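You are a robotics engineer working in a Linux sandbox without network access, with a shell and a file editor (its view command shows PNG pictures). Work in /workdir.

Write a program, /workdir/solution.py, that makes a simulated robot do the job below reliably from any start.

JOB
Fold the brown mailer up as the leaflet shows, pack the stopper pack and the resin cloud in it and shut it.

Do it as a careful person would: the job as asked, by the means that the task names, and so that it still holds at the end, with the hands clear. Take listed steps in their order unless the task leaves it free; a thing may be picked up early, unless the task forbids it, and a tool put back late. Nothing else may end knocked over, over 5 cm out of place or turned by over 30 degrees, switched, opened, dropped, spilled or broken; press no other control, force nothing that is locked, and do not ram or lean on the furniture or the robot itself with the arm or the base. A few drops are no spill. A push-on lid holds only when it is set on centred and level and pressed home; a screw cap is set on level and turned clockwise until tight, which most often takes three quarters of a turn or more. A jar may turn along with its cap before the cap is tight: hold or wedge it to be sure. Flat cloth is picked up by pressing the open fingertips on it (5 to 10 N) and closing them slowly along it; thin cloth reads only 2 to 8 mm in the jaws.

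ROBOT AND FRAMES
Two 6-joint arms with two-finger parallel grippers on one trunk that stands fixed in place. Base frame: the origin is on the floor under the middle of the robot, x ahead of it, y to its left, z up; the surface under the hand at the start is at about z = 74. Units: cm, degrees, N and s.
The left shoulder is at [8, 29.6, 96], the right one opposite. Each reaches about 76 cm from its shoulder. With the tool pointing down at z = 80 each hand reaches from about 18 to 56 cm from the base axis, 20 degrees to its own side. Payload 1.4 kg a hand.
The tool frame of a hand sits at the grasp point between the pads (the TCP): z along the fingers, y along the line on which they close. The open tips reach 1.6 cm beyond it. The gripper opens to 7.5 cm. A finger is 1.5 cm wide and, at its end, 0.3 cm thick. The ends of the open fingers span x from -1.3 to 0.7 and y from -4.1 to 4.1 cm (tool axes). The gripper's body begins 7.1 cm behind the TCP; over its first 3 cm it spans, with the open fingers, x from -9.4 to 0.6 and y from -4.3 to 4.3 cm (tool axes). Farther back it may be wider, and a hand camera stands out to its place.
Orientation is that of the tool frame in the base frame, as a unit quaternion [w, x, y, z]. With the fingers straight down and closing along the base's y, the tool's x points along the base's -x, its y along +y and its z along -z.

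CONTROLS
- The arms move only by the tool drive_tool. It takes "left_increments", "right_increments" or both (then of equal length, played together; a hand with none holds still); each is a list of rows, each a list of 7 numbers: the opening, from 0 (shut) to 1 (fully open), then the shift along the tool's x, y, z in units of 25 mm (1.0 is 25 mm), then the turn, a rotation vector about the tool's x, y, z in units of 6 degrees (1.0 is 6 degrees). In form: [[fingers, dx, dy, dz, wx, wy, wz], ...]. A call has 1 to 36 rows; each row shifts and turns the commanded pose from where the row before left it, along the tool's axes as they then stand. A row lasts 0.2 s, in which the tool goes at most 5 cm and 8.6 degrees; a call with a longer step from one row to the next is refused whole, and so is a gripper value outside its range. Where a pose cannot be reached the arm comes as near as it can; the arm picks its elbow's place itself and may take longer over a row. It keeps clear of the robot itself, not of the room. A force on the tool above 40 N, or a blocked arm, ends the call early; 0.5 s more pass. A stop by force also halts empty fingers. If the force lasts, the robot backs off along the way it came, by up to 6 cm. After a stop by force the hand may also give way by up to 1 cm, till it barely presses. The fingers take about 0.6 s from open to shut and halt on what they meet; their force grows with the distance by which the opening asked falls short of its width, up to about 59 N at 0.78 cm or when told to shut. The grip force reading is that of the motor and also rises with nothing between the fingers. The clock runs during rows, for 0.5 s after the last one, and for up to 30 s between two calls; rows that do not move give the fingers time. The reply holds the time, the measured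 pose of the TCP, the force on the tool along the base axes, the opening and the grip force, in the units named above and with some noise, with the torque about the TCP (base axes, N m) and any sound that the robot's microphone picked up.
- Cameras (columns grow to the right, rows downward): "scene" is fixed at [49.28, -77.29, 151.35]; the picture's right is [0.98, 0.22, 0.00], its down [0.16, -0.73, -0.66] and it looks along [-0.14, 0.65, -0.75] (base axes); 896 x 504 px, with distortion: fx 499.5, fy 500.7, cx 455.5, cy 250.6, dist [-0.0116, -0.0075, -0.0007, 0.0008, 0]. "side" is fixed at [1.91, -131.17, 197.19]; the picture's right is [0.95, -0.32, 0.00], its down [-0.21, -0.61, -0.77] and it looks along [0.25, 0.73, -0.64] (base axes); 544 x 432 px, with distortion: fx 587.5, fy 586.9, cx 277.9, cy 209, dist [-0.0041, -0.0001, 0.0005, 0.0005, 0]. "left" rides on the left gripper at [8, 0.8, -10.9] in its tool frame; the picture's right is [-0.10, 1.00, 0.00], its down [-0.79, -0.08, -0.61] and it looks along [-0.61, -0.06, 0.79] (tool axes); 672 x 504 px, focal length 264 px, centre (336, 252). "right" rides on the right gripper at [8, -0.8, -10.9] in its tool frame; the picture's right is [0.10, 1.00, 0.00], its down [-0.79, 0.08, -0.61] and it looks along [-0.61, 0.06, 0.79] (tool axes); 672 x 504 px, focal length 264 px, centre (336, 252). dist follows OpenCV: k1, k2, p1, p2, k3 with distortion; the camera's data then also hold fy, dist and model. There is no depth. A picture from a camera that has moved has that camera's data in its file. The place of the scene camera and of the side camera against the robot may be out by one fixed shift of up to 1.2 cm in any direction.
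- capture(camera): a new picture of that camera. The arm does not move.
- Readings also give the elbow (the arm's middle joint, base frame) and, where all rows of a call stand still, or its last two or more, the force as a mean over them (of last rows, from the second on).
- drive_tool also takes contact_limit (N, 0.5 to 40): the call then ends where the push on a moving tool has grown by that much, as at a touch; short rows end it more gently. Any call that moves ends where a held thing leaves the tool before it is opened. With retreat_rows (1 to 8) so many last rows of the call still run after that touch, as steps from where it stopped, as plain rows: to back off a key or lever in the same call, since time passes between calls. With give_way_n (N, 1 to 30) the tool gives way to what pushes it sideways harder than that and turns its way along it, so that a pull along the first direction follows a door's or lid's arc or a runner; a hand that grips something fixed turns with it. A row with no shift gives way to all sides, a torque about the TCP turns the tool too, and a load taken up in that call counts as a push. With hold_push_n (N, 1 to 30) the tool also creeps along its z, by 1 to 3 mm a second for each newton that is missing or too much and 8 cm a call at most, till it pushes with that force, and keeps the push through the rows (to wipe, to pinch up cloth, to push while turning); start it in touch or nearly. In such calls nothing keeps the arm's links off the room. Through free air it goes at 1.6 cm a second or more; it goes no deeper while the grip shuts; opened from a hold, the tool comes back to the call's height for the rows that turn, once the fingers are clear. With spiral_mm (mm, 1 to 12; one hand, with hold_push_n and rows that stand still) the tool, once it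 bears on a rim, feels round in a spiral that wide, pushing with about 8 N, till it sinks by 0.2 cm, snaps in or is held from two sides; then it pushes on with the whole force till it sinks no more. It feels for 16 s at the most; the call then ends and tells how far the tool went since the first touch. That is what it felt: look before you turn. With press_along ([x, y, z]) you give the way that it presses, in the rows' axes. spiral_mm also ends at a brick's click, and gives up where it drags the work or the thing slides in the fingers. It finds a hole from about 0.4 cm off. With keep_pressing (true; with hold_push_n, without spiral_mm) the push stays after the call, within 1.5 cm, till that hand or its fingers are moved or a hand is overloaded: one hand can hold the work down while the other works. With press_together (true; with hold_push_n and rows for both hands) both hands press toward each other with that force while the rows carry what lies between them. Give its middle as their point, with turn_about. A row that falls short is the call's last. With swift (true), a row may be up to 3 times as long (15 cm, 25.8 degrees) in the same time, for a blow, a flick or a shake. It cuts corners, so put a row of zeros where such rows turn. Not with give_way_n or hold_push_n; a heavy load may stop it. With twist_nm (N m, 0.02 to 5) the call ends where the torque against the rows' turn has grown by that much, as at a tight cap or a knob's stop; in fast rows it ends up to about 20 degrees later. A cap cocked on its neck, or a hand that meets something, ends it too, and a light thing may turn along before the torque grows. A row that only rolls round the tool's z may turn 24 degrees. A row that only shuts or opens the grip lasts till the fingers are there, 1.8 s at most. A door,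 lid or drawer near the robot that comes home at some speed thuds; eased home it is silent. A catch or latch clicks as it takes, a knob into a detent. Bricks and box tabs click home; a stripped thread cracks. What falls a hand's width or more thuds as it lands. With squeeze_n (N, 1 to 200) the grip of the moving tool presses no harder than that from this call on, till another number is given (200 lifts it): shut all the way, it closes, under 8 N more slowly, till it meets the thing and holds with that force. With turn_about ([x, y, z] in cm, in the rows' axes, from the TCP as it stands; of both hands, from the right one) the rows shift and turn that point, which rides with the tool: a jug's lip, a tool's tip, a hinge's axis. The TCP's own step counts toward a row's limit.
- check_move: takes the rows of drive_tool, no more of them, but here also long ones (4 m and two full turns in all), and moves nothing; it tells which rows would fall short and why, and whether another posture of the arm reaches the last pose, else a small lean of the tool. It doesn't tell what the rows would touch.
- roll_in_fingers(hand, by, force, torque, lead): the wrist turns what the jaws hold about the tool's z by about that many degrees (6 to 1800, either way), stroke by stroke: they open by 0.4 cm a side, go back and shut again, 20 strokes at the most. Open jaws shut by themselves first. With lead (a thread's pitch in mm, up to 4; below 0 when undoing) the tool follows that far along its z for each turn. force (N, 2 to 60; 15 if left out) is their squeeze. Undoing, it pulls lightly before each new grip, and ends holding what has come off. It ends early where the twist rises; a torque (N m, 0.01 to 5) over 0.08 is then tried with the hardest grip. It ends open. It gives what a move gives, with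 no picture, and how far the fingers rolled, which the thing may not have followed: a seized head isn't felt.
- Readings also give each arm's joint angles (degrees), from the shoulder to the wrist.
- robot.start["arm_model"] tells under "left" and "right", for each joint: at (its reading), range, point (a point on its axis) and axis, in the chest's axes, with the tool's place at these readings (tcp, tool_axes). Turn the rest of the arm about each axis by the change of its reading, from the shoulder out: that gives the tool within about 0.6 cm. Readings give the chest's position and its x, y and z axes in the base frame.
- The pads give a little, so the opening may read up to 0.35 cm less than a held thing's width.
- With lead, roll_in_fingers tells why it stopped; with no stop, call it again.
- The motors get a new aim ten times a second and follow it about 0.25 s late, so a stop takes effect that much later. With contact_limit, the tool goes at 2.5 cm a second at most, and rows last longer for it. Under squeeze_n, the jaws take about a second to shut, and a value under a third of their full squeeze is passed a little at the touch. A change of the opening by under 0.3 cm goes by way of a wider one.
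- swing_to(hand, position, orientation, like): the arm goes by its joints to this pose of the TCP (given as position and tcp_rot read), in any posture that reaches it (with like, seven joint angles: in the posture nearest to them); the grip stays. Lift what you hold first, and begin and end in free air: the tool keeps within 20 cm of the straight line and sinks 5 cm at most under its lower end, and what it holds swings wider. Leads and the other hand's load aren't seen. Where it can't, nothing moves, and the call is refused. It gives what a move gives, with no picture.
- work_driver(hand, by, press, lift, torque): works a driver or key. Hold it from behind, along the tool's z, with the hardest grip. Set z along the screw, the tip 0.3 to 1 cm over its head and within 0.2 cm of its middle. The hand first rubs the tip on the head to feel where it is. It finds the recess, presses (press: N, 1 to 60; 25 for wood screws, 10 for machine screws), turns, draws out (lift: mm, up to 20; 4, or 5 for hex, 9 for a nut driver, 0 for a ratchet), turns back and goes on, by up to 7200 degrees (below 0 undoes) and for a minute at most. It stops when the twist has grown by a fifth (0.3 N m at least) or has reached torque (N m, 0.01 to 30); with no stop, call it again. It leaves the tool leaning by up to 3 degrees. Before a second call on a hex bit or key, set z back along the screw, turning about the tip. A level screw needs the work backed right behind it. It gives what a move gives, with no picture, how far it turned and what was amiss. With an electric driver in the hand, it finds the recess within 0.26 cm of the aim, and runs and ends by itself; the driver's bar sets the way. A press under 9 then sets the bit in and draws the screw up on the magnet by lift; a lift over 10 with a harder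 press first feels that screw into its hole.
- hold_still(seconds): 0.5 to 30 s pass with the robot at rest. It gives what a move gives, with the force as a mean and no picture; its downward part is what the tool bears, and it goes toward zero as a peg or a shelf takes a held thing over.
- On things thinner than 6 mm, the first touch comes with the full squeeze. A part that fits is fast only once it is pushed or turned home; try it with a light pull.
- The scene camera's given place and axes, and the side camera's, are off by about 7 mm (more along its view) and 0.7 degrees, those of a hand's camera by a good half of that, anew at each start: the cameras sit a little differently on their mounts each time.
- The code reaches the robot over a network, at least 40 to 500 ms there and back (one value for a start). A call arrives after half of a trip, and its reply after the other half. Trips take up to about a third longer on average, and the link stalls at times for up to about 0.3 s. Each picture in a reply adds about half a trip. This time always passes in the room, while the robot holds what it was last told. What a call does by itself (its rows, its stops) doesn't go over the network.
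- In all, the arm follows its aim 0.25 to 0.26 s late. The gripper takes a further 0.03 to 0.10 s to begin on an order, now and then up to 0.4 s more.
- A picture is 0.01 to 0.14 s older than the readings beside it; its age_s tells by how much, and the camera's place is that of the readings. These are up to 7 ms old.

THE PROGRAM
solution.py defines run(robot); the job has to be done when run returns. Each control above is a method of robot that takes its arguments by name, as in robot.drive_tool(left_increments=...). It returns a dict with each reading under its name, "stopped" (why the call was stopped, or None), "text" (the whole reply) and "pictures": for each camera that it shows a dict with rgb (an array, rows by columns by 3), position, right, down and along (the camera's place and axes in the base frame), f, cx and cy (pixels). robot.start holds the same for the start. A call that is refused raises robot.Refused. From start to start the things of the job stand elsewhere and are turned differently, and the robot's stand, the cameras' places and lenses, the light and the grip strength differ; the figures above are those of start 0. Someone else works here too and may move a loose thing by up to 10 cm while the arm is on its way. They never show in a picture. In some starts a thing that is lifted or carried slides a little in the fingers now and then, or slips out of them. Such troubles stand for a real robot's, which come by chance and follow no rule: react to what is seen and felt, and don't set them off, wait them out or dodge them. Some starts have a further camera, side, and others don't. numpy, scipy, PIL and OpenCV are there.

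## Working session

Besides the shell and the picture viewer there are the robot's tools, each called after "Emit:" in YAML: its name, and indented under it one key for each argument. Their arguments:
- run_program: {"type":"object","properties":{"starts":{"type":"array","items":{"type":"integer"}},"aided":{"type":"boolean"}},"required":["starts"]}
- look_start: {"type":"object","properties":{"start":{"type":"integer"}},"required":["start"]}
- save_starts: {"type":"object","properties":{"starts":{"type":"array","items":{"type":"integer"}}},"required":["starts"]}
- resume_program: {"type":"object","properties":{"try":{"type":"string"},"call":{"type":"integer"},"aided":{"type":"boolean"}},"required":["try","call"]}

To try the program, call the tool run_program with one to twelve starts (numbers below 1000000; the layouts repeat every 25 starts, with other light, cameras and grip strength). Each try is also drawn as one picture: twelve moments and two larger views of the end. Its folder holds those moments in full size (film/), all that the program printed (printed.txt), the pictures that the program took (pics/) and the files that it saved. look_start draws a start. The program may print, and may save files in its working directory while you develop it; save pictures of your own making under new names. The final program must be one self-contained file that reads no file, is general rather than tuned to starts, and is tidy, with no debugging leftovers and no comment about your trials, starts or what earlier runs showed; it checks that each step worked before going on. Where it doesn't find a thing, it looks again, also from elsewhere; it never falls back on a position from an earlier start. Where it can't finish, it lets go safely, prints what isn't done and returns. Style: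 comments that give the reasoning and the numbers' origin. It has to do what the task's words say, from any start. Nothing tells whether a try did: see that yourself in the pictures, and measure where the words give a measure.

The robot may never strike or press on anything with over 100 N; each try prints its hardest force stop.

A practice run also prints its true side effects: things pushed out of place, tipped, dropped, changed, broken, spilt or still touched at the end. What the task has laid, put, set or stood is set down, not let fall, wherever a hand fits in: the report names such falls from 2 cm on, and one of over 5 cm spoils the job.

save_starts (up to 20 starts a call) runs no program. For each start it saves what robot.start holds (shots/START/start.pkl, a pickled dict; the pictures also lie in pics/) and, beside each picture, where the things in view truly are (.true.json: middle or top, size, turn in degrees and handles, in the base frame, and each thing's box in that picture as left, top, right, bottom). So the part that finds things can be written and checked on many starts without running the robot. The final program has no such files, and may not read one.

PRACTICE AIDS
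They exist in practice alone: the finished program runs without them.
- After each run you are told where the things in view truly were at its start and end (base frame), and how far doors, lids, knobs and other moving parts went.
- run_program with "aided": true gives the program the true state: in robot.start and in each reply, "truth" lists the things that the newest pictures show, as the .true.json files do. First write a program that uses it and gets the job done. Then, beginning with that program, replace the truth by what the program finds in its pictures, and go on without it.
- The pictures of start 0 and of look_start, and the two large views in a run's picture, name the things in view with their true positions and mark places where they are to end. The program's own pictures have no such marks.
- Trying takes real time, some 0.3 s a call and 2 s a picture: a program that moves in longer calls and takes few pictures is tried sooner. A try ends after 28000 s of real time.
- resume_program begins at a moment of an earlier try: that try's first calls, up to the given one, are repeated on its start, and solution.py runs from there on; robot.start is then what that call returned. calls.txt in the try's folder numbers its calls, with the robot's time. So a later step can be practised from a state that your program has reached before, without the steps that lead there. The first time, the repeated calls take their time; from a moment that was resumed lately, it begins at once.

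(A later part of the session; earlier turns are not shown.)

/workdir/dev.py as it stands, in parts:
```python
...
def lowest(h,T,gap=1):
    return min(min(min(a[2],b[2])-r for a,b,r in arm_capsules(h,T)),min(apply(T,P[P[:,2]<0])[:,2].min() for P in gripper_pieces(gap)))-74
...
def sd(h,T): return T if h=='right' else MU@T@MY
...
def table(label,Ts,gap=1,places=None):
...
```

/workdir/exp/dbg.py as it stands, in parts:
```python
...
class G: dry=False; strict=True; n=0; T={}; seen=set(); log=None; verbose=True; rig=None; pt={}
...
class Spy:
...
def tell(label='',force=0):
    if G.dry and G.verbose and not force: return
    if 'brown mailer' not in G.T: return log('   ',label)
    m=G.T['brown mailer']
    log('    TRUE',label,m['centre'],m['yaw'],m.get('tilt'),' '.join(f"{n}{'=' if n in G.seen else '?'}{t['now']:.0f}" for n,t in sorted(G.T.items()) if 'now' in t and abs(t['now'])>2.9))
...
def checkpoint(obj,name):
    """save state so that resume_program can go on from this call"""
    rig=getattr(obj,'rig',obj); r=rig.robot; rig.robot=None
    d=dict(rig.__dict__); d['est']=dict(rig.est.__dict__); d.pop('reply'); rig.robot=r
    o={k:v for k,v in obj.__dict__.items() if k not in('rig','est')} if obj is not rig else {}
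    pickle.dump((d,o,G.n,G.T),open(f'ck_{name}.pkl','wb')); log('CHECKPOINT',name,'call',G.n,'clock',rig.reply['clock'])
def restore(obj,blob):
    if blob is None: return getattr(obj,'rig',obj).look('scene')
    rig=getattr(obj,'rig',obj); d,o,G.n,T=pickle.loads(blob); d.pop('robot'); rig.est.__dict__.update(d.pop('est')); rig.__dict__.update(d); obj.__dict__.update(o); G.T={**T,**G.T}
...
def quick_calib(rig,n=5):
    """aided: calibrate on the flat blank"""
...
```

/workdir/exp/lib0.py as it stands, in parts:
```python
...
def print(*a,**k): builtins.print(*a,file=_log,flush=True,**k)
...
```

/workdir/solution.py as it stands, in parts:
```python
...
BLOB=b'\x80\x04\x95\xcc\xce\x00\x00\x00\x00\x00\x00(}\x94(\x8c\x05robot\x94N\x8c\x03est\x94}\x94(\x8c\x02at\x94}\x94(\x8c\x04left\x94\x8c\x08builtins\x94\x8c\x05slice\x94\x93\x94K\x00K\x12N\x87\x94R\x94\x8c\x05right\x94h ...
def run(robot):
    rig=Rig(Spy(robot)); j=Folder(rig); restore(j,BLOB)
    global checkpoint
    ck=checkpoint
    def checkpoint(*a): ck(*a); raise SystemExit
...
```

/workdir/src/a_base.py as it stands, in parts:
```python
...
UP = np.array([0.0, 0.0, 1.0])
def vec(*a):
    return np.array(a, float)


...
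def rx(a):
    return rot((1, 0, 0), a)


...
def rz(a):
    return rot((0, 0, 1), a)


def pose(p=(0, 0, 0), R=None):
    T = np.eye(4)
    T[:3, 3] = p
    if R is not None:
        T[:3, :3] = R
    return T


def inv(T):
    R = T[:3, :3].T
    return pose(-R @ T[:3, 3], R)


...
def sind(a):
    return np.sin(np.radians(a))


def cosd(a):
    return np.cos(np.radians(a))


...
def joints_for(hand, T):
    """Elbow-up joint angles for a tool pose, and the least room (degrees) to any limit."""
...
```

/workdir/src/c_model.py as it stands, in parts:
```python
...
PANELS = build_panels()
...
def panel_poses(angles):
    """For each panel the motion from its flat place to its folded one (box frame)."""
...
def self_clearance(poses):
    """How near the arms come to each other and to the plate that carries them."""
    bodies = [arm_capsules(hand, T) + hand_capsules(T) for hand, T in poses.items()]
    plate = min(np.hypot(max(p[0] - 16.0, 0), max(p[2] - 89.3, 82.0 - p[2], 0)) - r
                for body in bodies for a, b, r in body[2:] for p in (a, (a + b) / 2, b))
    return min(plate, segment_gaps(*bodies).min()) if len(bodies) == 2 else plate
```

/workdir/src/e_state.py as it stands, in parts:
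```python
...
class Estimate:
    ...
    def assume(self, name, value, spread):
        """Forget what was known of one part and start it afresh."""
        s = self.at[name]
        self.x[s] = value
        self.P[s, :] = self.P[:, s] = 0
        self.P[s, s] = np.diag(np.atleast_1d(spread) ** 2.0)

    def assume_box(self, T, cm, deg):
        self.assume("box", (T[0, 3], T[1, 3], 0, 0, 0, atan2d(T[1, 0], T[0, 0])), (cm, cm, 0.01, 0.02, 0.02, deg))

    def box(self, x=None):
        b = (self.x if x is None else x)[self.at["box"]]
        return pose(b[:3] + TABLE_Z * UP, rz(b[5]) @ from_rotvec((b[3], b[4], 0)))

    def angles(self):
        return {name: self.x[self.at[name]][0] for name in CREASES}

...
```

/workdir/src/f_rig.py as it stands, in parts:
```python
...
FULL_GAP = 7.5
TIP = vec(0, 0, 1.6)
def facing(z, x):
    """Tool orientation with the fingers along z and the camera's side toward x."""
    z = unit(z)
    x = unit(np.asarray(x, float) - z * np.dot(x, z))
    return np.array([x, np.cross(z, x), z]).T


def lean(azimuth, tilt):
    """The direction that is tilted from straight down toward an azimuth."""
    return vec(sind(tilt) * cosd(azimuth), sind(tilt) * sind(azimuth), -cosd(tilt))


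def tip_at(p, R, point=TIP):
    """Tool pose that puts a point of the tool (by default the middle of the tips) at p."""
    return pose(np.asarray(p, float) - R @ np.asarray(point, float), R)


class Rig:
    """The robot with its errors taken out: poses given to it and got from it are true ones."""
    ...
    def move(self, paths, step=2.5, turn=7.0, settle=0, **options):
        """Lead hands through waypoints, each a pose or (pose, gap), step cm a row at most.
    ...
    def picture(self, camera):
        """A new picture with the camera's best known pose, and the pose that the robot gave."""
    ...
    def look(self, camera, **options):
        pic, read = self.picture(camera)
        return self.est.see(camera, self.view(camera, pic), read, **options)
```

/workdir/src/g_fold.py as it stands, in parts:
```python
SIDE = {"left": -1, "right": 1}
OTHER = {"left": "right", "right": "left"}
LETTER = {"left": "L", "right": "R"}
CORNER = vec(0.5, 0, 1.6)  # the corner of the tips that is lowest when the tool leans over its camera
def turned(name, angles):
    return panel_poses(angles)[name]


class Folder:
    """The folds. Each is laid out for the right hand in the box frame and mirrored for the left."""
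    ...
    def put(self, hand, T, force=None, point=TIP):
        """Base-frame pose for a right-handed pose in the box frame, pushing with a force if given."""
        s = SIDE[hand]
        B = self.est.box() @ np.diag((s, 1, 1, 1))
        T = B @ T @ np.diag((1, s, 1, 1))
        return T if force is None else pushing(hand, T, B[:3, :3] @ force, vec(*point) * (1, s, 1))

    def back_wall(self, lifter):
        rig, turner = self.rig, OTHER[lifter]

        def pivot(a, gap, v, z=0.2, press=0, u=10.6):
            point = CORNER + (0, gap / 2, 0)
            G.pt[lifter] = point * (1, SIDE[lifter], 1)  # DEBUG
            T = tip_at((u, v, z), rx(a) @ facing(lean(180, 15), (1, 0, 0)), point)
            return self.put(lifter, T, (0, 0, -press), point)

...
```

```bash
cd /workdir && python3 - <<'E'
s=open('src/g_fold.py').read()
a=s.index('    def back_wall')
s=s[:a]+'''    def prise(self, hand, way, u, edge, camera, by):
        """Lift the flat front (way -1) or back wall (1) off the table."""
        rig = self.rig
        R = facing(-UP, (camera, 0, 0))
        inner = edge + 0.5 - FULL_GAP

        def at(a, gap, z=0.25, press=0):
            point = TIP + (0, way * camera * gap / 2, 0)
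            G.pt[hand] = point * (1, SIDE[hand], 1)  # DEBUG
            return self.put(hand, tip_at((u, way * inner, z), rx(way * a) @ R, point), (0, 0, -press), point)

        rig.move({hand: (at(-3, FULL_GAP, 6), FULL_GAP)}, 4, squeeze_n=200)
        rig.look(hand)
        rig.move({hand: at(-3, FULL_GAP, 1.2)})
        rig.look(hand)
        rig.move({hand: [at(-3, FULL_GAP), at(-5, FULL_GAP, press=16)]}, 0.3)
        rig.picture(hand); tell()
        rig.move({hand: (None, 6.0)}, squeeze_n=8)
        rig.picture(hand); tell(rig.reply[hand + "_grip_force"])
        for a in (5, 12, 20, by):
            rig.move({hand: at(a, 6.8, press=20)}, 1, 3)
            rig.picture(hand); tell(rig.reply[hand + "_grip_force"])
        rig.move({hand: [at(0.45 * by, 6.8, press=15), (at(0.4 * by, 7.2, press=5), 7.2), at(0.4 * by, 7.2, 3)]}, 0.6, 4, squeeze_n=200)
        rig.picture(hand); tell()
        G.pt = {}  # DEBUG

    def press_floor(self, hand, u, v, R, force=22):
        T = tip_at((u, v, 0.2), R, CORNER)
        G.pt[hand] = CORNER  # DEBUG
        self.rig.move({hand: [(self.put(hand, pose(8 * UP) @ T), 0), self.put(hand, pose(1.2 * UP) @ T)]}, 4)
        self.rig.move({hand: [self.put(hand, T), self.put(hand, T, -force * UP, CORNER)]}, 0.4)

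    def back_wall(self, hand):
        rig, holder = self.rig, OTHER[hand]

        def at(a, force=0, off=0, out=0):
            b = max(a, 76)
            depth = np.interp(a, (15, 45), (1.0, 1.4))
            p = vec(np.interp(a, (25, 70), (9.2, 7.4)) + out, 5.15, 0.15) + 5.95 * vec(0, cosd(a), sind(a))
            p += -depth * vec(0, cosd(b), sind(b)) + (0.45 + off) * vec(0, sind(b), -cosd(b))
            R = facing(lean(180, np.interp(a, (15, 50, 105, 135), (25, 48, 48, 25))), (-1, 0, 0))
            return self.put(hand, tip_at(p, R), force * vec(0, -sind(a), cosd(a)))

        self.press_floor(holder, 0, -2.5, rx(42) @ facing(lean(180, 12), (1, 0, 0)))
        self.est.assume("back", 14, 5); self.est.assume("back_ear" + LETTER[hand], 3, 5); self.est.assume_box(self.est.box(), .5, 2)
        rig.look(hand); tell()
        a0 = self.est.angles()["back"]
        rig.move({hand: [(pose(3 * UP) @ at(a0, 0, 0.4, 2), 0), at(a0, 0, 0.4, 2), at(a0, 0, 0.1, 0.7)]}, 1)
        rig.picture(hand); tell()
        for a, f in ((35, 2), (60, 3), (90, 3), (120, 4), (146, 6)):
            rig.move({hand: [at(b, f, -0.5 * (b < 50)) for b in np.linspace(a0, a, 5)]}, 0.6); a0 = a
            rig.picture(hand); tell()
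        rig.robot.hold_still(seconds=18)
        rig.move({hand: [at(b) for b in np.linspace(135, 72, 6)] + [pose(2 * UP) @ at(72, 0, 0.5, 6)]}, 1)
        rig.picture(hand); tell()
'''
open('src/g_fold.py','w').write(s)
E
cat > exp/e1.py <<'E'
def run(robot):
    rig=Rig(Spy(robot)); j=Folder(rig)
    if G.dry: restore(j,BLOB)
    else: quick_calib(rig); checkpoint(j,'cal')
    j.prise('left',1,10.0,11.05,-1,35); checkpoint(j,'p')
    j.back_wall('left'); checkpoint(j,'b')
E
./mk exp/e1.py && ./sim x=44.7 y=9.5 yaw=-96 | cut -c1-250 | grep -v '^[0-9]* [lr] '
```

```text
    TRUE  [44.7, 9.5, 74.1] -96 0 
    TRUE  [44.7, 9.5, 74.1] -96 0 
    TRUE Lf-0:table=21 [44.7, 9.5, 74.1] -96 0 
    TRUE Lf-0:table=20 [44.7, 9.5, 74.1] -96 0 
    TRUE Lf-0:table=18 Lf+0:back_earL=19 [44.7, 9.5, 74.1] -96 0 
    TRUE Lf+0:back_earL=19 [44.7, 9.5, 74.1] -96 0 
    TRUE Lf+0:back_earL=16 [44.7, 9.5, 74.2] -96 0 
    TRUE Lf+0:back_earL=13 Lf+0:outerL=15 [44.6, 9.5, 74.1] -96 0 
    TRUE Lf+0:outerL=14 Lf+0:back_earL=12 [43.8, 9.4, 74.1] -93 0 
CHECKPOINT p call 9 clock 16.4
    TRUE  [43.8, 9.4, 74.1] -93 0 
    TRUE Rf+0:floor=30 [43.8, 9.4, 74.1] -93 0 
    TRUE Rf+0:floor=30 Lf-0:table=12 Lf+0:table=15 [43.8, 9.4, 74.1] -93 0 
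    TRUE Lf+0:table=26 Rf+0:floor=29 Lf+0:back_earL=6 [43.9, 9.4, 74.1] -93 0 back=13 back_earL=47
    TRUE Lf+0:back_earL=9 Rf+0:floor=29 [43.9, 9.4, 74.1] -93 0 back=34 back_earL=90
    TRUE Lf+0:back_earL=10 Rf+0:floor=28 Lpalm:wingL=0 [43.9, 9.4, 74.1] -93 0 back=64 back_earL=109
    TRUE Lpalm:wingL=1 Lf+0:back_earL=12 Rf+0:floor=28 Lf-0:back_earL=10 [43.9, 9.4, 74.1] -93 0 back=91 back_earL=112 lid=-7 wingL=-35
    TRUE Lpalm:wingL=1 Lf-0:back_earL=12 Lf+0:back_earL=21 Rf+0:floor=29 Lcam:tuck=0 [43.9, 9.4, 74.1] -93 0 back=92 back_earL=112 wingL=-51
    TRUE Lpalm:wingL=1 Lf-0:back_earL=5 Lf+0:back_earL=20 Rf+0:floor=28 [44.1, 9.2, 74.1] -93 0 back=50 back_earL=52 wingL=-41
CHECKPOINT b call 19 clock 60.0
sim 60 s in 14
```

```bash
cd /workdir && python3 - <<'E'
s=open('src/g_fold.py').read()
s=s.replace("def at(a, gap, z=0.25, press=0):","def at(a, gap, z=0.25, press=0, both=False):")
s=s.replace("rx(way * a) @ R, point), (0, 0, -press), point)","rx(way * a) @ R, point), (0, 0, -press), TIP if both else point)")
s=s.replace("[at(-3, FULL_GAP), at(-5, FULL_GAP, press=16)]","[at(-2.5, FULL_GAP), at(-2.5, FULL_GAP, press=20, both=True)]")
s=s.replace("(None, 6.0)}, squeeze_n=8","(None, 6.5)}, squeeze_n=10")
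s=s.replace("rig.move({hand: at(a, 6.8, press=20)}, 1, 3)","rig.move({hand: (at(a, 6.9, press=20), 5.9)}, 1, 3)")
open('src/g_fold.py','w').write(s)
E
./mk exp/e1.py && ./sim x=44.7 y=9.5 yaw=-96 | cut -c1-250 | grep -v '^[0-9]* [lr] '
```

```text
    TRUE  [44.7, 9.5, 74.1] -96 0 
    TRUE  [44.7, 9.5, 74.1] -96 0 
    TRUE Lf-0:table=21 [44.7, 9.5, 74.1] -96 0 
    TRUE Lf-0:table=20 Lf+0:outerL=14 Lf-0:back_earL=16 [44.8, 9.5, 74.1] -96 0 
    TRUE Lf-0:table=7 Lf-0:back_earL=16 Lf+0:outerL=23 [44.9, 9.5, 74.1] -96 0 back=8 back_earL=7
    TRUE Lf-0:back_earL=13 Lf+0:outerL=21 [44.9, 9.5, 74.1] -96 0 back=15 back_earL=10
    TRUE Lf-0:back_earL=14 Lf+0:outerL=17 [44.9, 9.5, 74.1] -96 0 back=24 back_earL=11
    TRUE Lf-0:back_earL=16 Lf+0:outerL=16 [44.9, 9.5, 74.2] -97 0 back=40 back_earL=15
    TRUE Lf+0:outerL=25 [44.2, 9.4, 75.0] -94 9 back=11 back_earL=5 lid=-3
CHECKPOINT p call 9 clock 17.0
    TRUE  [44.2, 9.4, 74.9] -94 8 back=11 back_earL=5 lid=-3
    TRUE Rf+0:floor=31 [44.1, 9.4, 74.1] -94 0 back=11 back_earL=5 lid=-3
    TRUE Rf+0:floor=30 Lf+0:back_earL=2 Lf+0:table=2 [44.2, 9.4, 74.1] -95 0 back=11 back_earL=4 lid=-3
    TRUE Lf+0:table=4 Lf+0:back_earL=5 Rf+0:floor=30 [44.2, 9.4, 74.1] -95 0 back=27 back_earL=23 lid=-3
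    TRUE Lf+0:back_earL=11 Rf+0:floor=30 [44.2, 9.4, 74.1] -95 0 back=45 back_earL=105 lid=-3
    TRUE Lf+0:back_earL=11 Rf+0:floor=29 Lf-0:back=4 Lf-0:back_earL=7 Lf-2:wingL=0 Lf-3:wingL=0 [44.2, 9.4, 74.1] -95 0 back=70 back_earL=108 lid=-3 wingL=-5
    TRUE Lf-2:wingL=3 Lf-3:wingL=0 Lf-0:back_earL=16 Lf+0:back_earL=9 Rf+0:floor=29 Lf-0:back=11 [44.2, 9.3, 74.1] -95 0 back=91 back_earL=92 lid=9 wingL=-35
    TRUE Lf-0:back=10 Lf-2:wingL=2 Lf-0:back_earL=17 Lf+0:back_earL=26 Rf+0:floor=29 [44.2, 9.3, 74.1] -95 0 back=91 back_earL=92 lid=23 wingL=-50
17   >> OVERLOAD left
    TRUE Lf-0:back=9 Lcam:tuck=1 Lf-2:wingL=0 Lf-3:wingL=0 Lf-0:back_earL=15 Lf+0:back_earL=26 Rf+0:floor=29 [44.4, 9.2, 74.1] -95 0 back=50 back_earL=61 lid=6 wingL=-38
CHECKPOINT b call 19 clock 59.8
sim 60 s in 13
```

```bash
cd /workdir && python3 - <<'E'
s=open('src/g_fold.py').read()
a=s.index('        def at(a, force=0'); b=s.index('        self.est.assume("back", 14')
s=s[:a]+'''        pad = TIP + (0.5, 3.0, 0)
        G.pt[hand] = pad * (1, SIDE[hand], 1)  # DEBUG

        def at(a, force=0, off=0, out=0):
            b = max(a, 90)
            depth = np.interp(a, (15, 60), (0.9, 1.5))
            tilt = np.interp(a, (15, 60, 105, 135), (15, 50, 50, 25))
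            p = vec(np.interp(a, (25, 75), (9.1, 7.6)) + out, 5.15, 0.15) + 5.95 * vec(0, cosd(a), sind(a))
            p += -depth * vec(0, cosd(b), sind(b)) + (0.1 + off) * vec(0, sind(b), -cosd(b))
            return self.put(hand, tip_at(p, facing(lean(180, tilt), (-1, 0, 0)), pad), force * vec(0, -sind(b), cosd(b)), pad)

        self.press_floor(holder, 4, -2.5, rx(42) @ facing(lean(180, 12), (1, 0, 0)))
'''+s[b:]
s=s.replace("(pose(3 * UP) @ at(a0, 0, 0.4, 2), 0)","(pose(3 * UP) @ at(a0, 0, 0.4, 2), 6)").replace("at(b, f, -0.5 * (b < 50))","at(b, f)").replace("((35, 2), (60, 3)","((35, 6), (60, 4)")
s=s.replace("[at(0.45 * by, 6.8, press=15), (at(0.4 * by, 7.2, press=5), 7.2), at(0.4 * by, 7.2, 3)]","[at(0.4 * by, 6.8, press=15), (at(0.4 * by, 7.2, press=15), 7.2), None, None, None, at(0.4 * by, 7.2, 3)]")
open('src/g_fold.py','w').write(s)
E
./mk exp/e1.py && ./sim x=44.7 y=9.5 yaw=-96 | cut -c1-250 | grep -v '^[0-9]* [lr] ' | tail -15;  ./show 60,25,7,0,2,9 12 13 14 15 16 17
```

```text
    TRUE Lf-0:back_earL=16 Lf+0:outerL=16 [44.9, 9.5, 74.2] -97 0 back=40 back_earL=15
    TRUE Lf+0:outerL=25 [44.1, 9.4, 75.0] -94 10 back=12 back_earL=5
CHECKPOINT p call 9 clock 17.8
    TRUE Rf+0:floor=1 [44.1, 9.4, 74.8] -94 8 back=11 back_earL=5
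    TRUE Rf+0:floor=31 [44.0, 9.4, 74.1] -94 0 back=12 back_earL=5
    TRUE Rf+0:floor=31 Lf+0:back_earL=4 Lf+0:outerL=4 [44.1, 9.4, 74.1] -94 0 back=12
    TRUE Lf+0:outerL=7 Rf+0:floor=30 Lf-0:back_earL=6 [44.1, 9.4, 74.1] -94 0 back=22 back_earL=28
    TRUE Lf-0:back_earL=7 Rf+0:floor=30 Lf+2:innerL=0 Lf+3:innerL=0 [44.1, 9.4, 74.1] -94 0 back=36 back_earL=73
    TRUE Lf-0:back_earL=10 Lf+2:innerL=1 Lf+3:innerL=1 Rf+0:floor=29 [44.1, 9.4, 74.1] -94 0 back=68 back_earL=103
    TRUE Lf-0:back_earL=10 Rf+0:floor=31 [44.1, 9.4, 74.1] -94 0 back=48 back_earL=101
    TRUE Lf-0:back_earL=2 Rf+0:floor=31 [44.1, 9.4, 74.1] -94 0 back=33 back_earL=58
    TRUE Rf+0:floor=51 Lf-0:back_earL=7 [44.2, 9.5, 74.1] -94 0 back=6 back_earL=54
19   >> OVERLOAD right
CHECKPOINT b call 19 clock 60.0
sim 60 s in 7
```

View /workdir/v/a.png

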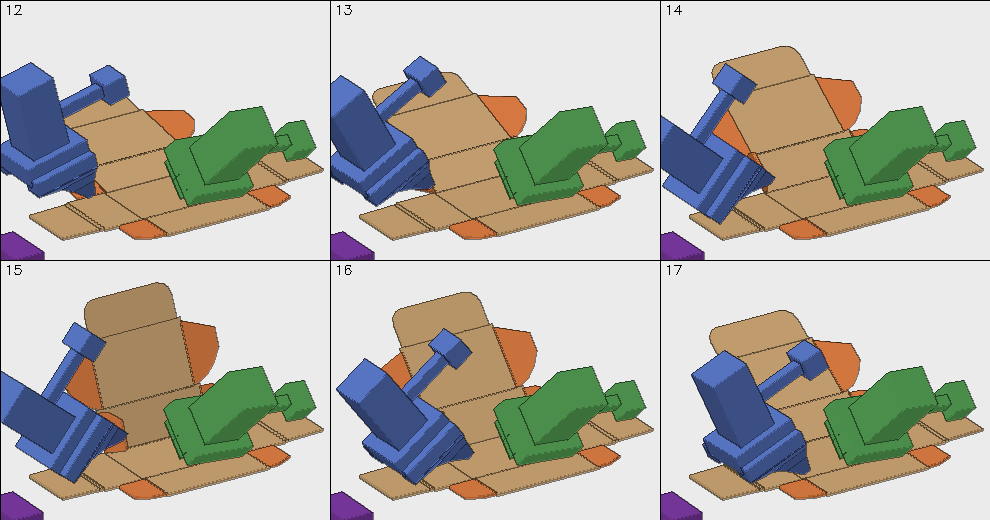

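```bash
cd /workdir && cat >> dev.py <<'E'
def fmap(jobs,yaws,xs=(38,42,46,50),ys=(-6,0,6,12,18)):
    "jobs: [(hand,[T..])]; prints least joint room (plate clearance x5) per placement"
    print('      '+' | '.join(f'yaw {a}'.ljust(4*len(ys)) for a in yaws)); print('  y   '+' | '.join(''.join(f'{y:4d}' for y in ys) for a in yaws))
    for x in xs:
        print(f'x {x}  '+' | '.join(''.join(f"{min(min(joints_for(h,W)[1],5*self_clearance({h:W})) for h,Ts in jobs for W in [pose((x,y,74),rz(a))@sd(h,T) for T in Ts]):4.0f}" for y in ys) for a in yaws))
E
cat > t.py <<'E'
from dev import *
def g(a,e,phi=33): return panel_poses({'back':a,'back_earR':e})['back_earR']@tip_at((10.9,8.95,.15),facing((-cosd(phi),-sind(phi),0),(0,-1,0)))
piv=[tip_at((10,4.2,.3),rx(a)@facing(-UP,(1,0,0)),(0,3.4,1.6)) for a in (-3,30,60)]
Y=(-90,-75,-60,-45)
fmap([('left',piv)],Y)
for a,e in ((30,20),(30,30),(40,20),(138,-8)):
    print(a,e,lowest('left',pose(74*UP)@sd('left',g(a,e))@pose()).round(1)); fmap([('left',[g(a,e)])],Y)
E
python3 t.py
```

```text
      yaw -90              | yaw -75              | yaw -60              | yaw -45             
  y     -6   0   6  12  18 |   -6   0   6  12  18 |   -6   0   6  12  18 |   -6   0   6  12  18
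x 38    15  24  20  15   7 |   30  26  21  15  10 |   28  28  29  24  16 |   14  14  14  14  14
x 42    -5  14  30  23  16 |   11  29  36  32  22 |   28  29  31  36  29 |   20  29  28  28  31
x 46   -25  -7   7  18  24 |   -9   8  21  31  29 |    7  24  33  37  37 |   19  28  28  29  32
x 50   -45 -29 -15  -5   1 |  -30 -14  -1   8  13 |  -13   2  14  23  27 |    3  19  28  30  34
30 20 2.6
      yaw -90              | yaw -75              | yaw -60              | yaw -45             
  y     -6   0   6  12  18 |   -6   0   6  12  18 |   -6   0   6  12  18 |   -6   0   6  12  18
x 38     4   1 -12 -23 -28 |   30  30  30  15   1 |   34  31  29  31  27 |   30  30  30  29  30
x 42   -20 -20 -23 -29 -37 |   30  30  20   5 -18 |   34  31  29  30  23 |   42  37  32  30  30
x 46   -45 -45 -47 -52 -60 |   13  10   2 -12 -22 |   33  31  29  30  17 |   43  37  32  30  29
x 50   -69 -69 -71 -76 -84 |  -11 -15 -22 -32 -44 |   33  31  29  21   4 |   42  37  33  30  29
30 30 3.6
      yaw -90              | yaw -75              | yaw -60              | yaw -45             
  y     -6   0   6  12  18 |   -6   0   6  12  18 |   -6   0   6  12  18 |   -6   0   6  12  18
x 38    16  18  10   0 -14 |   38  37  38  28  16 |   43  40  38  38  39 |   30  30  30  30  30
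x 42    -9  -7  -9 -15 -21 |   38  37  33  20   7 |   43  40  38  38  35 |   44  43  41  38  37
x 46   -33 -31 -32 -37 -45 |   20  20  14   5 -11 |   42  40  38  37  30 |   51  46  42  39  38
x 50   -57 -55 -56 -61 -68 |   -4  -5  -9 -18 -29 |   42  39  38  32  17 |   50  46  42  39  38
40 20 3.5
      yaw -90              | yaw -75              | yaw -60              | yaw -45             
  y     -6   0   6  12  18 |   -6   0   6  12  18 |   -6   0   6  12  18 |   -6   0   6  12  18
x 38    27  25  14   2 -11 |   35  33  33  31  17 |   41  37  33  33  34 |   25  25  25  25  25
x 42     3   3  -9 -16 -22 |   34  33  33  24   9 |   41  36  34  33  34 |   38  37  39  35  33
x 46   -22 -22 -25 -31 -40 |   34  32  25  14 -11 |   40  36  34  33  33 |   48  45  39  35  33
x 50   -46 -46 -49 -55 -63 |   10   8   1  -9 -22 |   39  36  34  33  27 |   50  45  39  36  33
138 -8 2.4
      yaw -90              | yaw -75              | yaw -60              | yaw -45             
  y     -6   0   6  12  18 |   -6   0   6  12  18 |   -6   0   6  12  18 |   -6   0   6  12  18
x 38    27  25  15  -8 -34 |    5   2   3  11  -3 |  -11 -12 -20 -20  -3 |  -14 -14 -18 -48 -58
x 42    36  28  15  -5 -28 |   18  16  18  20   4 |    2  -1  -4  -3   3 |   -7 -10 -11 -22 -25
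x 46    36  27  14  -2 -22 |   26  25  28  24   8 |   18  12   8  11  17 |    7   3  -1  -6  -6
x 50    34  26  14  -1 -18 |   33  33  35  25  12 |   25  20  18  21  26 |   23  19  11   6   7
```

```bash
cd /workdir && python3 - <<'E'
s=open('src/g_fold.py').read()
a=s.index('    def back_wall')
s=s[:a]+'''    def back_wall(self, hand):
        rig, holder, ear = self.rig, OTHER[hand], "back_ear" + LETTER[hand]

        def at(a, out=0):
            bent = np.interp(a, (30, 60, 90, 138), (20, 8, 0, -6))
            T = tip_at((10.9 + out, 8.8 + 0.4 * out, 0.15), facing((-cosd(33), -sind(33), 0), (0, -1, 0)))
            return self.put(hand, turned("back_earR", {"back": a, "back_earR": bent}) @ T)

        self.est.assume("back", 28, 6); self.est.assume(ear, 8, 6); self.est.assume("lid", -2, 2); self.est.assume_box(self.est.box(), .7, 3)
        rig.move({hand: (self.put(hand, tip_at((13, 6, 8), facing(lean(170, 15), (1, 0, 0)))), 4.0)})
        rig.look(hand); tell()
        a0 = self.est.angles()["back"]
        rig.move({hand: [pose(3 * UP) @ at(a0, 5), at(a0, 4)]})
        rig.look(hand); tell()
        rig.move({hand: at(a0)}, 0.7)
        rig.picture(hand); tell()
        rig.move({hand: (None, 0)}, squeeze_n=200)
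        rig.picture(hand); tell()
        for a in (60, 95, 120, 132, 141):
            if a == 120:
                self.press_floor(holder, 3, -2.5, rx(45) @ facing(lean(180, 5), (1, 0, 0)), 15)
            rig.move({hand: [at(b) for b in np.linspace(a0, a, 5)]}, 1, 5); a0 = a
            rig.picture("scene"); tell()
        rig.robot.hold_still(seconds=18)
        rig.move({hand: [at(b) for b in np.linspace(135, 80, 6)]}, 1)
        rig.move({hand: [(None, 3), at(80, 5)]}, 1.5)
        rig.picture("scene"); tell()
'''
s=s.replace("for a in (5, 12, 20, by):","for a in (5, 15, 30, by):")
s=s.replace("at(0.4 * by, 7.2, 3)]","self.est.box() @ pose((3 * SIDE[hand], 0, 0)) @ inv(self.est.box()) @ at(0.4 * by, 7.2, 2)]")
open('src/g_fold.py','w').write(s)
E
cat > exp/e1.py <<'E'
def run(robot):
    rig=Rig(Spy(robot)); j=Folder(rig); restore(j,BLOB)
    j.prise('left',1,10.0,11.05,1,60); checkpoint(j,'p')
    j.back_wall('left'); checkpoint(j,'b')
E
./mk exp/e1.py runs/012_start4/ck_cal.pkl && ./sim x=40.7 y=-.4 yaw=-73 | cut -c1-250 | grep -v '^[0-9]* [lr] ' | tail -n +4
```

```text
    TRUE Lf+0:table=15 Lf-0:outerL=15 Lf+0:back_earL=15 [40.9, -0.3, 74.1] -73 0 
    TRUE Lf+0:table=8 Lf+0:back_earL=15 Lf-0:outerL=22 [40.8, -0.3, 74.1] -74 0 back=8 back_earL=7
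    TRUE Lf+0:back_earL=13 Lf-0:outerL=19 [40.8, -0.3, 74.1] -74 0 back=19 back_earL=11
    TRUE Lf+0:back_earL=16 Lf-0:outerL=20 [40.9, -0.3, 74.1] -74 0 back=35 back_earL=16
    TRUE Lf+0:back_earL=16 Lf-0:outerL=21 [40.6, -0.5, 74.1] -73 0 back=21 back_earL=11 lid=-4
    TRUE Lf-0:outerL=25 [40.0, -0.1, 74.1] -72 0 back=23 back_earL=10 lid=-3
CHECKPOINT p call 9 clock 19.0
    TRUE  [40.0, -0.1, 74.1] -72 0 back=23 back_earL=10 lid=-3
    TRUE  [40.0, -0.1, 74.1] -72 0 back=23 back_earL=10 lid=-3
    TRUE Lf+2:wingL=0 [39.6, -0.9, 74.4] -73 3 back=23 back_earL=10 lid=-3
    TRUE Lf+2:wingL=0 Lf-0:back_earL=63 Lf+0:back_earL=58 [41.0, -2.4, 74.2] -68 0 back=23 back_earL=18
    TRUE Lf-0:back_earL=63 Lf+0:back_earL=62 Lf+2:wingL=6 [41.4, -2.7, 74.2] -66 0 back=58
    TRUE Lf-0:back_earL=59 Lf+0:back_earL=60 Lf+2:wingL=1 Lf-2:wingL=1 [41.4, -2.9, 74.8] -67 4 back=93 back_earL=-7 front_earL=4 outerL=4
    TRUE Lf-2:wingL=2 Lf-0:back_earL=59 Lf+0:back_earL=59 [41.5, -2.9, 74.8] -66 4 back=93 back_earL=-7 front_earL=4 outerL=4
    TRUE Lf-2:wingL=2 Lf-0:back_earL=60 Lf+0:back_earL=32 Rf+0:floor=23 [41.7, -2.8, 74.1] -65 0 back=94 back_earL=-8
    TRUE Lf-0:back_earL=60 Lf+0:back_earL=57 Rf+0:floor=24 [41.8, -2.8, 74.1] -65 0 back=119 back_earL=-10
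    TRUE Lf-0:back_earL=69 Lf+0:back_earL=60 Rf+0:floor=24 [41.8, -2.9, 74.1] -65 0 back=124 back_earL=-10 back_earR=-3 lid=4
!! unreachable 20 left -3.6 [-27.  47.  70. -92. -19.  67.]
!! close 20 -0.1
    TRUE Lf-0:back_earL=73 Lf+0:back_earL=59 Rf+0:floor=24 [41.8, -3.0, 74.1] -65 0 back=125 back_earL=-4 back_earR=-4 lid=3
!! close 22 1.5
    TRUE Rf+0:floor=18 [41.8, -2.9, 74.1] -67 0 back=66
    TRUE Rf+0:floor=18 [41.8, -2.9, 74.1] -67 0 back=66
CHECKPOINT b call 23 clock 67.4
sim 67 s in 17
```

```bash
cd /workdir && python3 - <<'E'
s=open('src/g_fold.py').read()
a=s.index('    def prise'); b=s.index('    def press_floor')
s=s[:a]+'''    def prise(self, hand, wall, u, width, by):
        """Lift the front or back wall off the table."""
        rig, way, a0 = self.rig, PANELS[wall][2][1], self.est.angles()[wall]
        flat = a0 < 7
        R = facing(lean(180, 0 if flat else 35), (1, 0, 0))
        edge = 5.15 + width * cosd(a0)
        gap = FULL_GAP if flat else edge + 0.35 - 4.3
        inner = edge + 0.5 - gap if flat else 4.3
        level = -2.5 if flat else 1.0

        def at(a, gap, z=0.25, press=0, both=False, out=0):
            point = (TIP if flat else CORNER) + (0, way * gap / 2, 0)
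            G.pt[hand] = point * (1, SIDE[hand], 1)  # DEBUG
            T = tip_at((u + out + (0 if flat else 0.9), way * inner, z), rx(way * a) @ R, point)
            return self.put(hand, T, (0, 0, -press), TIP if both else point)

        rig.move({hand: (at(level, gap, 6), gap)}, 4, squeeze_n=200)
        rig.look(hand)
        rig.move({hand: at(level, gap, 1.2 + width * sind(a0))})
        rig.look(hand)
        rig.move({hand: [at(level, gap), at(level, gap, press=20, both=flat)]}, 0.3)
        rig.picture(hand); tell()
        rig.move({hand: (None, gap - 1.0)}, squeeze_n=11)
        rig.picture(hand); tell(rig.reply[hand + "_grip_force"])
        for a in (5, 15, 30, by):
            rig.move({hand: (at(a, gap - 0.6, press=20), gap - 1.6)}, 1, 3)
            rig.picture(hand); tell(rig.reply[hand + "_grip_force"])
        a = max(0.56 * (a0 + by - 10) - a0, 2)
        rig.move({hand: [at(a, gap - 0.6, press=15), (at(a, gap - 0.2, press=15), gap - 0.2), None, None,
                         at(a, gap - 0.2, 0.6), at(a, gap - 0.2, 2, out=3)]}, 0.6, 4)
        self.est.assume(wall, a0 + a, 6); self.est.assume_box(self.est.box(), .7, 3)
        self.est.assume(wall + "_ear" + LETTER[hand], 5 * (way > 0), 5); self.est.assume("lid", -2, 2)
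        rig.move({hand: self.put(hand, tip_at((u + 3, 6 * way, 8), facing(lean(170, 15), (1, 0, 0))))}, squeeze_n=200)
        rig.look(hand, tries=[{wall: b} for b in np.arange(2, a0 + a + 8, 7)]); tell()
        G.pt = {}  # DEBUG

'''+s[b:]
a=s.index('        self.est.assume("back", 28'); b=s.index('        a0 = self.est.angles()["back"]')
s=s[:a]+'''        self.press_floor(holder, 3, -2.5, rx(42) @ facing(lean(180, 5), (1, 0, 0)), 18)
        self.est.assume_box(self.est.box(), .5, 2)
        rig.look(hand); tell()
'''+s[b:]
s=s.replace('''            if a == 120:
                self.press_floor(holder, 3, -2.5, rx(45) @ facing(lean(180, 5), (1, 0, 0)), 15)
''','')
s=s.replace("[pose(3 * UP) @ at(a0, 5), at(a0, 4)]","[(pose(3 * UP) @ at(a0, 5), 4.5), at(a0, 4)]").replace("132, 141)","132, 139)")
open('src/g_fold.py','w').write(s)
E
cat > exp/e1.py <<'E'
def run(robot):
    rig=Rig(Spy(robot)); j=Folder(rig); restore(j,BLOB)
    for k in range(3):
        a=j.est.angles()['back']
        if a<26: j.prise('left','back',10.0,5.9,35 if a<7 else 55)
    checkpoint(j,'p')
    if j.est.angles()['back']>24: j.back_wall('left'); checkpoint(j,'b')
E
./mk exp/e1.py runs/012_start4/ck_cal.pkl && ./sim x=40.7 y=-.4 yaw=-73 | cut -c1-250 | grep -v '^[0-9]* [lr] ' | tail -n +8
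```

```text
    TRUE Lf+0:back_earL=17 Lf-0:outerL=16 [40.6, -0.5, 74.1] -73 0 back=37 back_earL=16
    TRUE Lf+0:back_earL=12 Lf-0:outerL=15 [40.5, -0.5, 75.0] -73 10 back=11 back_earL=6
    TRUE  [40.5, -0.5, 75.0] -73 10 back=11 back_earL=6
    TRUE  [40.5, -0.5, 75.0] -73 10 back=11 back_earL=6
    TRUE  [40.5, -0.5, 75.0] -73 10 back=11 back_earL=6
    TRUE Lf-0:outerL=23 [40.4, -0.6, 74.1] -73 0 back=11 back_earL=6
    TRUE Lf-0:outerL=26 Lf+0:back_earL=11 [40.5, -0.6, 74.1] -73 0 back=11 back_earL=6
    TRUE Lf+0:back_earL=12 Lf-0:outerL=25 [40.5, -0.6, 74.2] -73 0 back=15 back_earL=7
    TRUE Lf+0:back_earL=14 Lf-0:outerL=26 [40.5, -0.6, 74.3] -73 1 back=25 back_earL=12
    TRUE Lf+0:back_earL=17 Lf-0:outerL=36 [40.5, -0.6, 74.4] -73 2 back=40 back_earL=19
17   >> OVERLOAD left
    TRUE Lf+0:back_earL=25 Lf-0:outerL=70 Lf-0:back_earL=66 [40.0, -0.7, 74.2] -75 0 back=63 back_earL=18
18   >> OVERLOAD left
    TRUE Lf-0:back_earL=58 Lf+0:back_earL=20 Lf-0:outerL=65 [39.1, -0.5, 74.2] -78 0 back=25 back_earL=9
    TRUE  [39.1, -0.5, 74.2] -78 0 back=25 back_earL=9
    TRUE  [39.1, -0.5, 74.2] -78 0 back=25 back_earL=9
    TRUE  [39.1, -0.5, 74.2] -78 0 back=25 back_earL=9
    TRUE Lf-0:outerL=22 [39.1, -0.5, 74.1] -78 0 back=25 back_earL=9
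    TRUE Lf-0:outerL=26 Lf+0:back_earL=11 [39.1, -0.5, 74.2] -78 0 back=25 back_earL=8
    TRUE Lf+0:back_earL=12 Lf-0:outerL=22 [39.1, -0.5, 74.3] -78 1 back=30 back_earL=8
    TRUE Lf+0:back_earL=14 Lf-0:outerL=22 [39.1, -0.5, 74.3] -78 1 back=40 back_earL=13
    TRUE Lf+0:back_earL=17 Lf-0:outerL=32 [39.1, -0.5, 74.4] -79 2 back=56 back_earL=20
27   >> OVERLOAD left
    TRUE Lf+0:back_earL=21 Lf-0:outerL=112 Lf-0:back_earL=73 [39.0, -0.5, 74.3] -80 1 back=80 back_earL=22 outerL=-3 topL=3
28   >> OVERLOAD left
    TRUE Lf-0:back_earL=61 Lf+0:back_earL=21 Lf-0:outerL=88 [37.0, 0.2, 74.1] -89 0 back=34 back_earL=10
    TRUE  [37.0, 0.2, 74.1] -89 0 back=34 back_earL=10
CHECKPOINT p call 30 clock 58.0
    TRUE  [37.0, 0.2, 74.2] -89 0 back=34 back_earL=10
    TRUE Rf+0:floor=28 [37.1, 0.2, 74.1] -89 0 back=35 back_earL=10
!! unreachable 33 left -1.6 [ -2.  69. -42.  90. -54.  54.]
    TRUE Rf+0:floor=28 [37.1, 0.2, 74.1] -89 0 back=35 back_earL=10
    TRUE Rf+0:floor=26 [37.1, 0.2, 74.1] -89 0 back=35 back_earL=10
    TRUE Rf+0:floor=29 Lpalm:wingL=19 Lf+3:wingL=34 Lf+0:back_earL=27 Lf-1:wingL=30 Lf-2:wingL=13 Lf-3:wingL=10 Lf-0:back_earL=14 Lf+2:wingL=8 [37.2, 0.2, 74.1] -89 0 back=34 back_earL=20 wingL=17
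    TRUE Lf-1:wingL=22 Lf-2:wingL=12 Lf-3:wingL=10 Lf+2:wingL=10 Lf+3:wingL=30 Lf-0:back_earL=16 Lf+0:back_earL=22 Rf+0:floor=24 Lf+1:wingL=3 [37.2, 0.2, 74.1] -89 0 back=59 back_earL=10 wingL=8
    TRUE Lf-1:wingL=18 Lf-2:wingL=14 Lf-3:wingL=13 Lf+1:wingL=8 Lf+2:wingL=13 Lf+3:wingL=25 Lf-0:back_earL=16 Lf+0:back_earL=23 Rf+0:floor=28 [37.3, 0.2, 74.2] -89 0 back=95
    TRUE Lf-1:wingL=18 Lf-2:wingL=9 Lf-3:wingL=20 Lf+1:wingL=29 Lf+2:wingL=17 Lf+3:wingL=10 Lf-0:back_earL=16 Lf+0:back_earL=13 Rf+0:floor=32 Lpalm:wingL=14 [37.2, 0.2, 74.2] -89 0 back=119
    TRUE Lpalm:wingL=32 Lf-1:wingL=9 Lf-2:wingL=13 Lf-3:wingL=18 Lf+1:wingL=28 Lf+2:wingL=17 Lf+3:wingL=9 Lf-0:back_earL=52 Lf+0:back_earL=54 Rf+0:floor=30 [37.2, 0.2, 74.2] -89 1 back=127 back_earL=-4 back_earR=-5
    TRUE Lpalm:wingL=13 Lf-3:wingL=7 Lf+1:wingL=4 Lf+2:wingL=4 Lf+3:wingL=4 Lf-0:back_earL=53 Lf+0:back_earL=62 Rf+0:floor=29 [37.2, 0.1, 74.3] -89 1 back=127 back_earL=-3 back_earR=-5 front=3 lid=9
    TRUE Lf-2:wingL=15 Lf+2:wingL=17 Lf-0:back_earL=53 Lf+0:back_earL=64 Rf+0:floor=57 Lf-3:wingL=24 Lf+1:wingL=19 Lf+3:wingL=16 Lf-1:wingL=18 [37.6, -0.6, 74.3] -88 1 back=81
42   >> OVERLOAD right
    TRUE Lf-3:wingL=1 Lf+1:wingL=0 Lf+2:wingL=1 Lf+3:wingL=0 Lf-0:back_earL=1 Lf+0:back_earL=2 Rf+0:floor=36 [37.5, -0.6, 74.1] -87 0 back=76 back_earL=5 wingL=3
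CHECKPOINT b call 43 clock 103.4
sim 103 s in 21
```

```bash
cd /workdir && sed -i 's/5.4\/5.32/5.55\/5.32/' sim && python3 - <<'E'
s=open('src/g_fold.py').read()
a=s.index('        self.press_floor(holder, 3'); b=s.index('        a0 = self.est.angles()["back"]')
s=s[:a]+s[b:]
s=s.replace("rig.move({hand: (None, gap - 1.0)}, squeeze_n=11)","rig.move({hand: (at(level, gap - 1.0, press=20, both=flat), gap - 1.0)}, squeeze_n=11)")
s=s.replace("4.3","4.0").replace("self.est.box(), .7, 3","self.est.box(), .4, 2")
open('src/g_fold.py','w').write(s)
s=open('exp/e1.py').read()
s=s.replace("    for k in","    j.press_floor('right', 3, -2.5, rx(40) @ facing(lean(180, 12), (1, 0, 0)), 18)\n    for k in")
open('exp/e1.py','w').write(s)
E
./mk exp/e1.py runs/012_start4/ck_cal.pkl && ./sim x=40.7 y=-.4 yaw=-73 v=0 | cut -c1-200 | tail -42 | grep -v '^[0-9]* [lr] ' | awk 'NR%3==0 || /!!|>>/'
```

```text
    TRUE 11.0 [40.9, -0.3, 74.1] -73 0 back=8 back_earL=7
    TRUE 2.4 [41.0, -0.2, 74.1] -73 0 back=38 back_earL=19
    TRUE 11.0 [41.0, -0.2, 74.1] -73 0 back=12 back_earL=6
19   >> OVERLOAD left
20   >> OVERLOAD left
    TRUE -2.0 [41.1, -0.3, 74.1] -73 0 back=64 back_earL=25
    TRUE 11.0 [41.2, -0.2, 74.1] -73 0 back=27 back_earL=9
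29   >> OVERLOAD left
30   >> OVERLOAD left
    TRUE 4.2 [41.3, -0.3, 74.1] -74 0 back=75 back_earL=24
31   >> OVERLOAD left
CHECKPOINT p call 32 clock 66.2
    TRUE  [41.4, -0.2, 74.1] -74 0 back=31 back_earL=21 wingL=18
    TRUE  [41.5, -0.3, 74.1] -74 0 back=119
    TRUE  [41.6, -0.3, 74.1] -75 0 back=81 back_earL=7 wingL=4
```

```bash
cd /workdir && sed -i 's/press=20), gap - 1.6)/press=20), 5.4)/' src/g_fold.py && sed -i 's/a<26/a<24/; s/>24/>22/' exp/e1.py && ./mk exp/e1.py runs/012_start4/ck_cal.pkl
```

```text
(no output)
```

Emit:
resume_program:
  try: "012_start4"
  call: 25
  aided: true

```text
start 4: the program ran to its end; ended at 172 s after 79 calls; force stops 0; side effects: mailer is still touched; picture: runs/029_start4/film.png
truly, at the start (base frame, cm): brown mailer middle [40.7, -0.4, 74.1], turned -73.0 degrees; stopper pack middle [37.9, -25.5, 75.0], turned -40.0 degrees; brown mailer inside top [41.1, -0.3, 74.3], turned -73.0 degrees; resin cloud middle [49.7, 21.4, 74.9], turned 58.0 degrees; brown mailer left front ear middle [29.7, 7.4, 74.1], turned to -0.0 degrees (shut 90.0, open 0.0); brown mailer left wall top middle [36.1, 14.3, 74.1], turned to -0.0 degrees (shut 90.0, open 0.0); brown mailer left inner wall middle [35.1, 17.6, 74.1], turned to -0.0 degrees (shut 90.0, open 0.0); brown mailer left outer wall middle [37.1, 11.0, 74.1], turned to -0.0 degrees (shut 90.0, open 0.0); brown mailer left back ear middle [45.3, 12.3, 74.1], turned to 0.0 degrees (shut 90.0, open 0.0); brown mailer front wall middle [32.8, -2.9, 74.1], turned to 0.0 degrees (shut 90.0, open 0.0); brown mailer right front ear middle [36.1, -13.1, 74.1], turned to -0.0 degrees (shut 90.0, open 0.0); brown mailer back wall middle [48.7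, 2.0, 74.1], turned to -0.0 degrees (shut 90.0, open 0.0); brown mailer left lid wing middle [53.4, 14.0, 74.1], turned to 0.0 degrees (shut 90.0, open 0.0); brown mailer right outer wall middle [44.3, -11.9, 74.1], turned to -0.0 degrees (shut 90.0, open 0.0); brown mailer right wall top middle [45.3, -15.2, 74.1], turned to -0.0 degrees (shut 90.0, open 0.0); brown mailer lid middle [56.4, 4.5, 74.1], turned to -0.0 degrees (shut 90.0, open 0.0)
truly, at the end (base frame, cm): brown mailer middle [41.3, 0.0, 74.1], turned -72.0 degrees; stopper pack middle [37.9, -25.5, 75.0], turned -40.0 degrees; brown mailer inside top [41.7, 0.1, 74.3], turned -72.0 degrees; resin cloud middle [49.7, 21.3, 74.9], turned 59.0 degrees; brown mailer front wall middle [33.4, -2.5, 74.2], turned to 0.2 degrees (shut 90.0, open 0.0); brown mailer left back ear middle [43.3, 12.0, 77.1], turned to 2.4 degrees (shut 90.0, open 0.0); brown mailer left lid wing middle [45.1, 11.8, 85.2], turned to 0.3 degrees (shut 90.0, open 0.0); brown mailer left wall top middle [36.5, 14.7, 74.2], turned to 0.5 degrees (shut 90.0, open 0.0); brown mailer left inner wall middle [35.5, 18.0, 74.2], turned to -0.0 degrees (shut 90.0, open 0.0); brown mailer right front ear middle [36.8, -12.7, 74.2], turned to 0.4 degrees (shut 90.0, open 0.0); brown mailer back wall middle [46.8, 1.8, 77.3], turned to 78.8 degrees (shut 90.0, open 0.0); brown mailer right outer wall middle [45.0, -11.4, 74.2], turned to 0.4 degrees (shut 90.0, open 0.0); brown mailer left outer wall middle [37.6, 11.4, 74.2], turned to 0.1 degrees (shut 90.0, open 0.0); brown mailer right back ear middle [50.1, -8.5, 77.1], turned to -1.3 degrees (shut 90.0, open 0.0); brown mailer right wall top middle [46.0, -14.7, 74.2], turned to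 -0.0 degrees (shut 90.0, open 0.0); brown mailer left front ear middle [30.2, 7.7, 74.2], turned to 0.0 degrees (shut 90.0, open 0.0)
truly, parts that move: brown mailer left front ear turns from 90 (shut) to 0 (open) degrees: -0 at the start, -0 to -0 on the way, 0 at the end; brown mailer left wall top turns from 90 (shut) to 0 (open) degrees: -0 at the start, -0 to 0.5 on the way, 0.5 at the end; brown mailer left inner wall turns from 90 (shut) to 0 (open) degrees: -0 at the start, -0 to -0 on the way, -0 at the end; brown mailer left outer wall turns from 90 (shut) to 0 (open) degrees: -0 at the start, -0.2 to 0.2 on the way, 0.1 at the end; brown mailer left back ear turns from 90 (shut) to 0 (open) degrees: 0 at the start, -5.6 to 19.6 on the way, 2.4 at the end; brown mailer front wall turns from 90 (shut) to 0 (open) degrees: 0 at the start, 0 to 0.2 on the way, 0.2 at the end; brown mailer right front ear turns from 90 (shut) to 0 (open) degrees: -0 at the start, -0 to 0.4 on the way, 0.4 at the end; brown mailer back wall turns from 90 (shut) to 0 (open) degrees: -0 at the start, -0 to 136 on the way, 78.8 at the end
```

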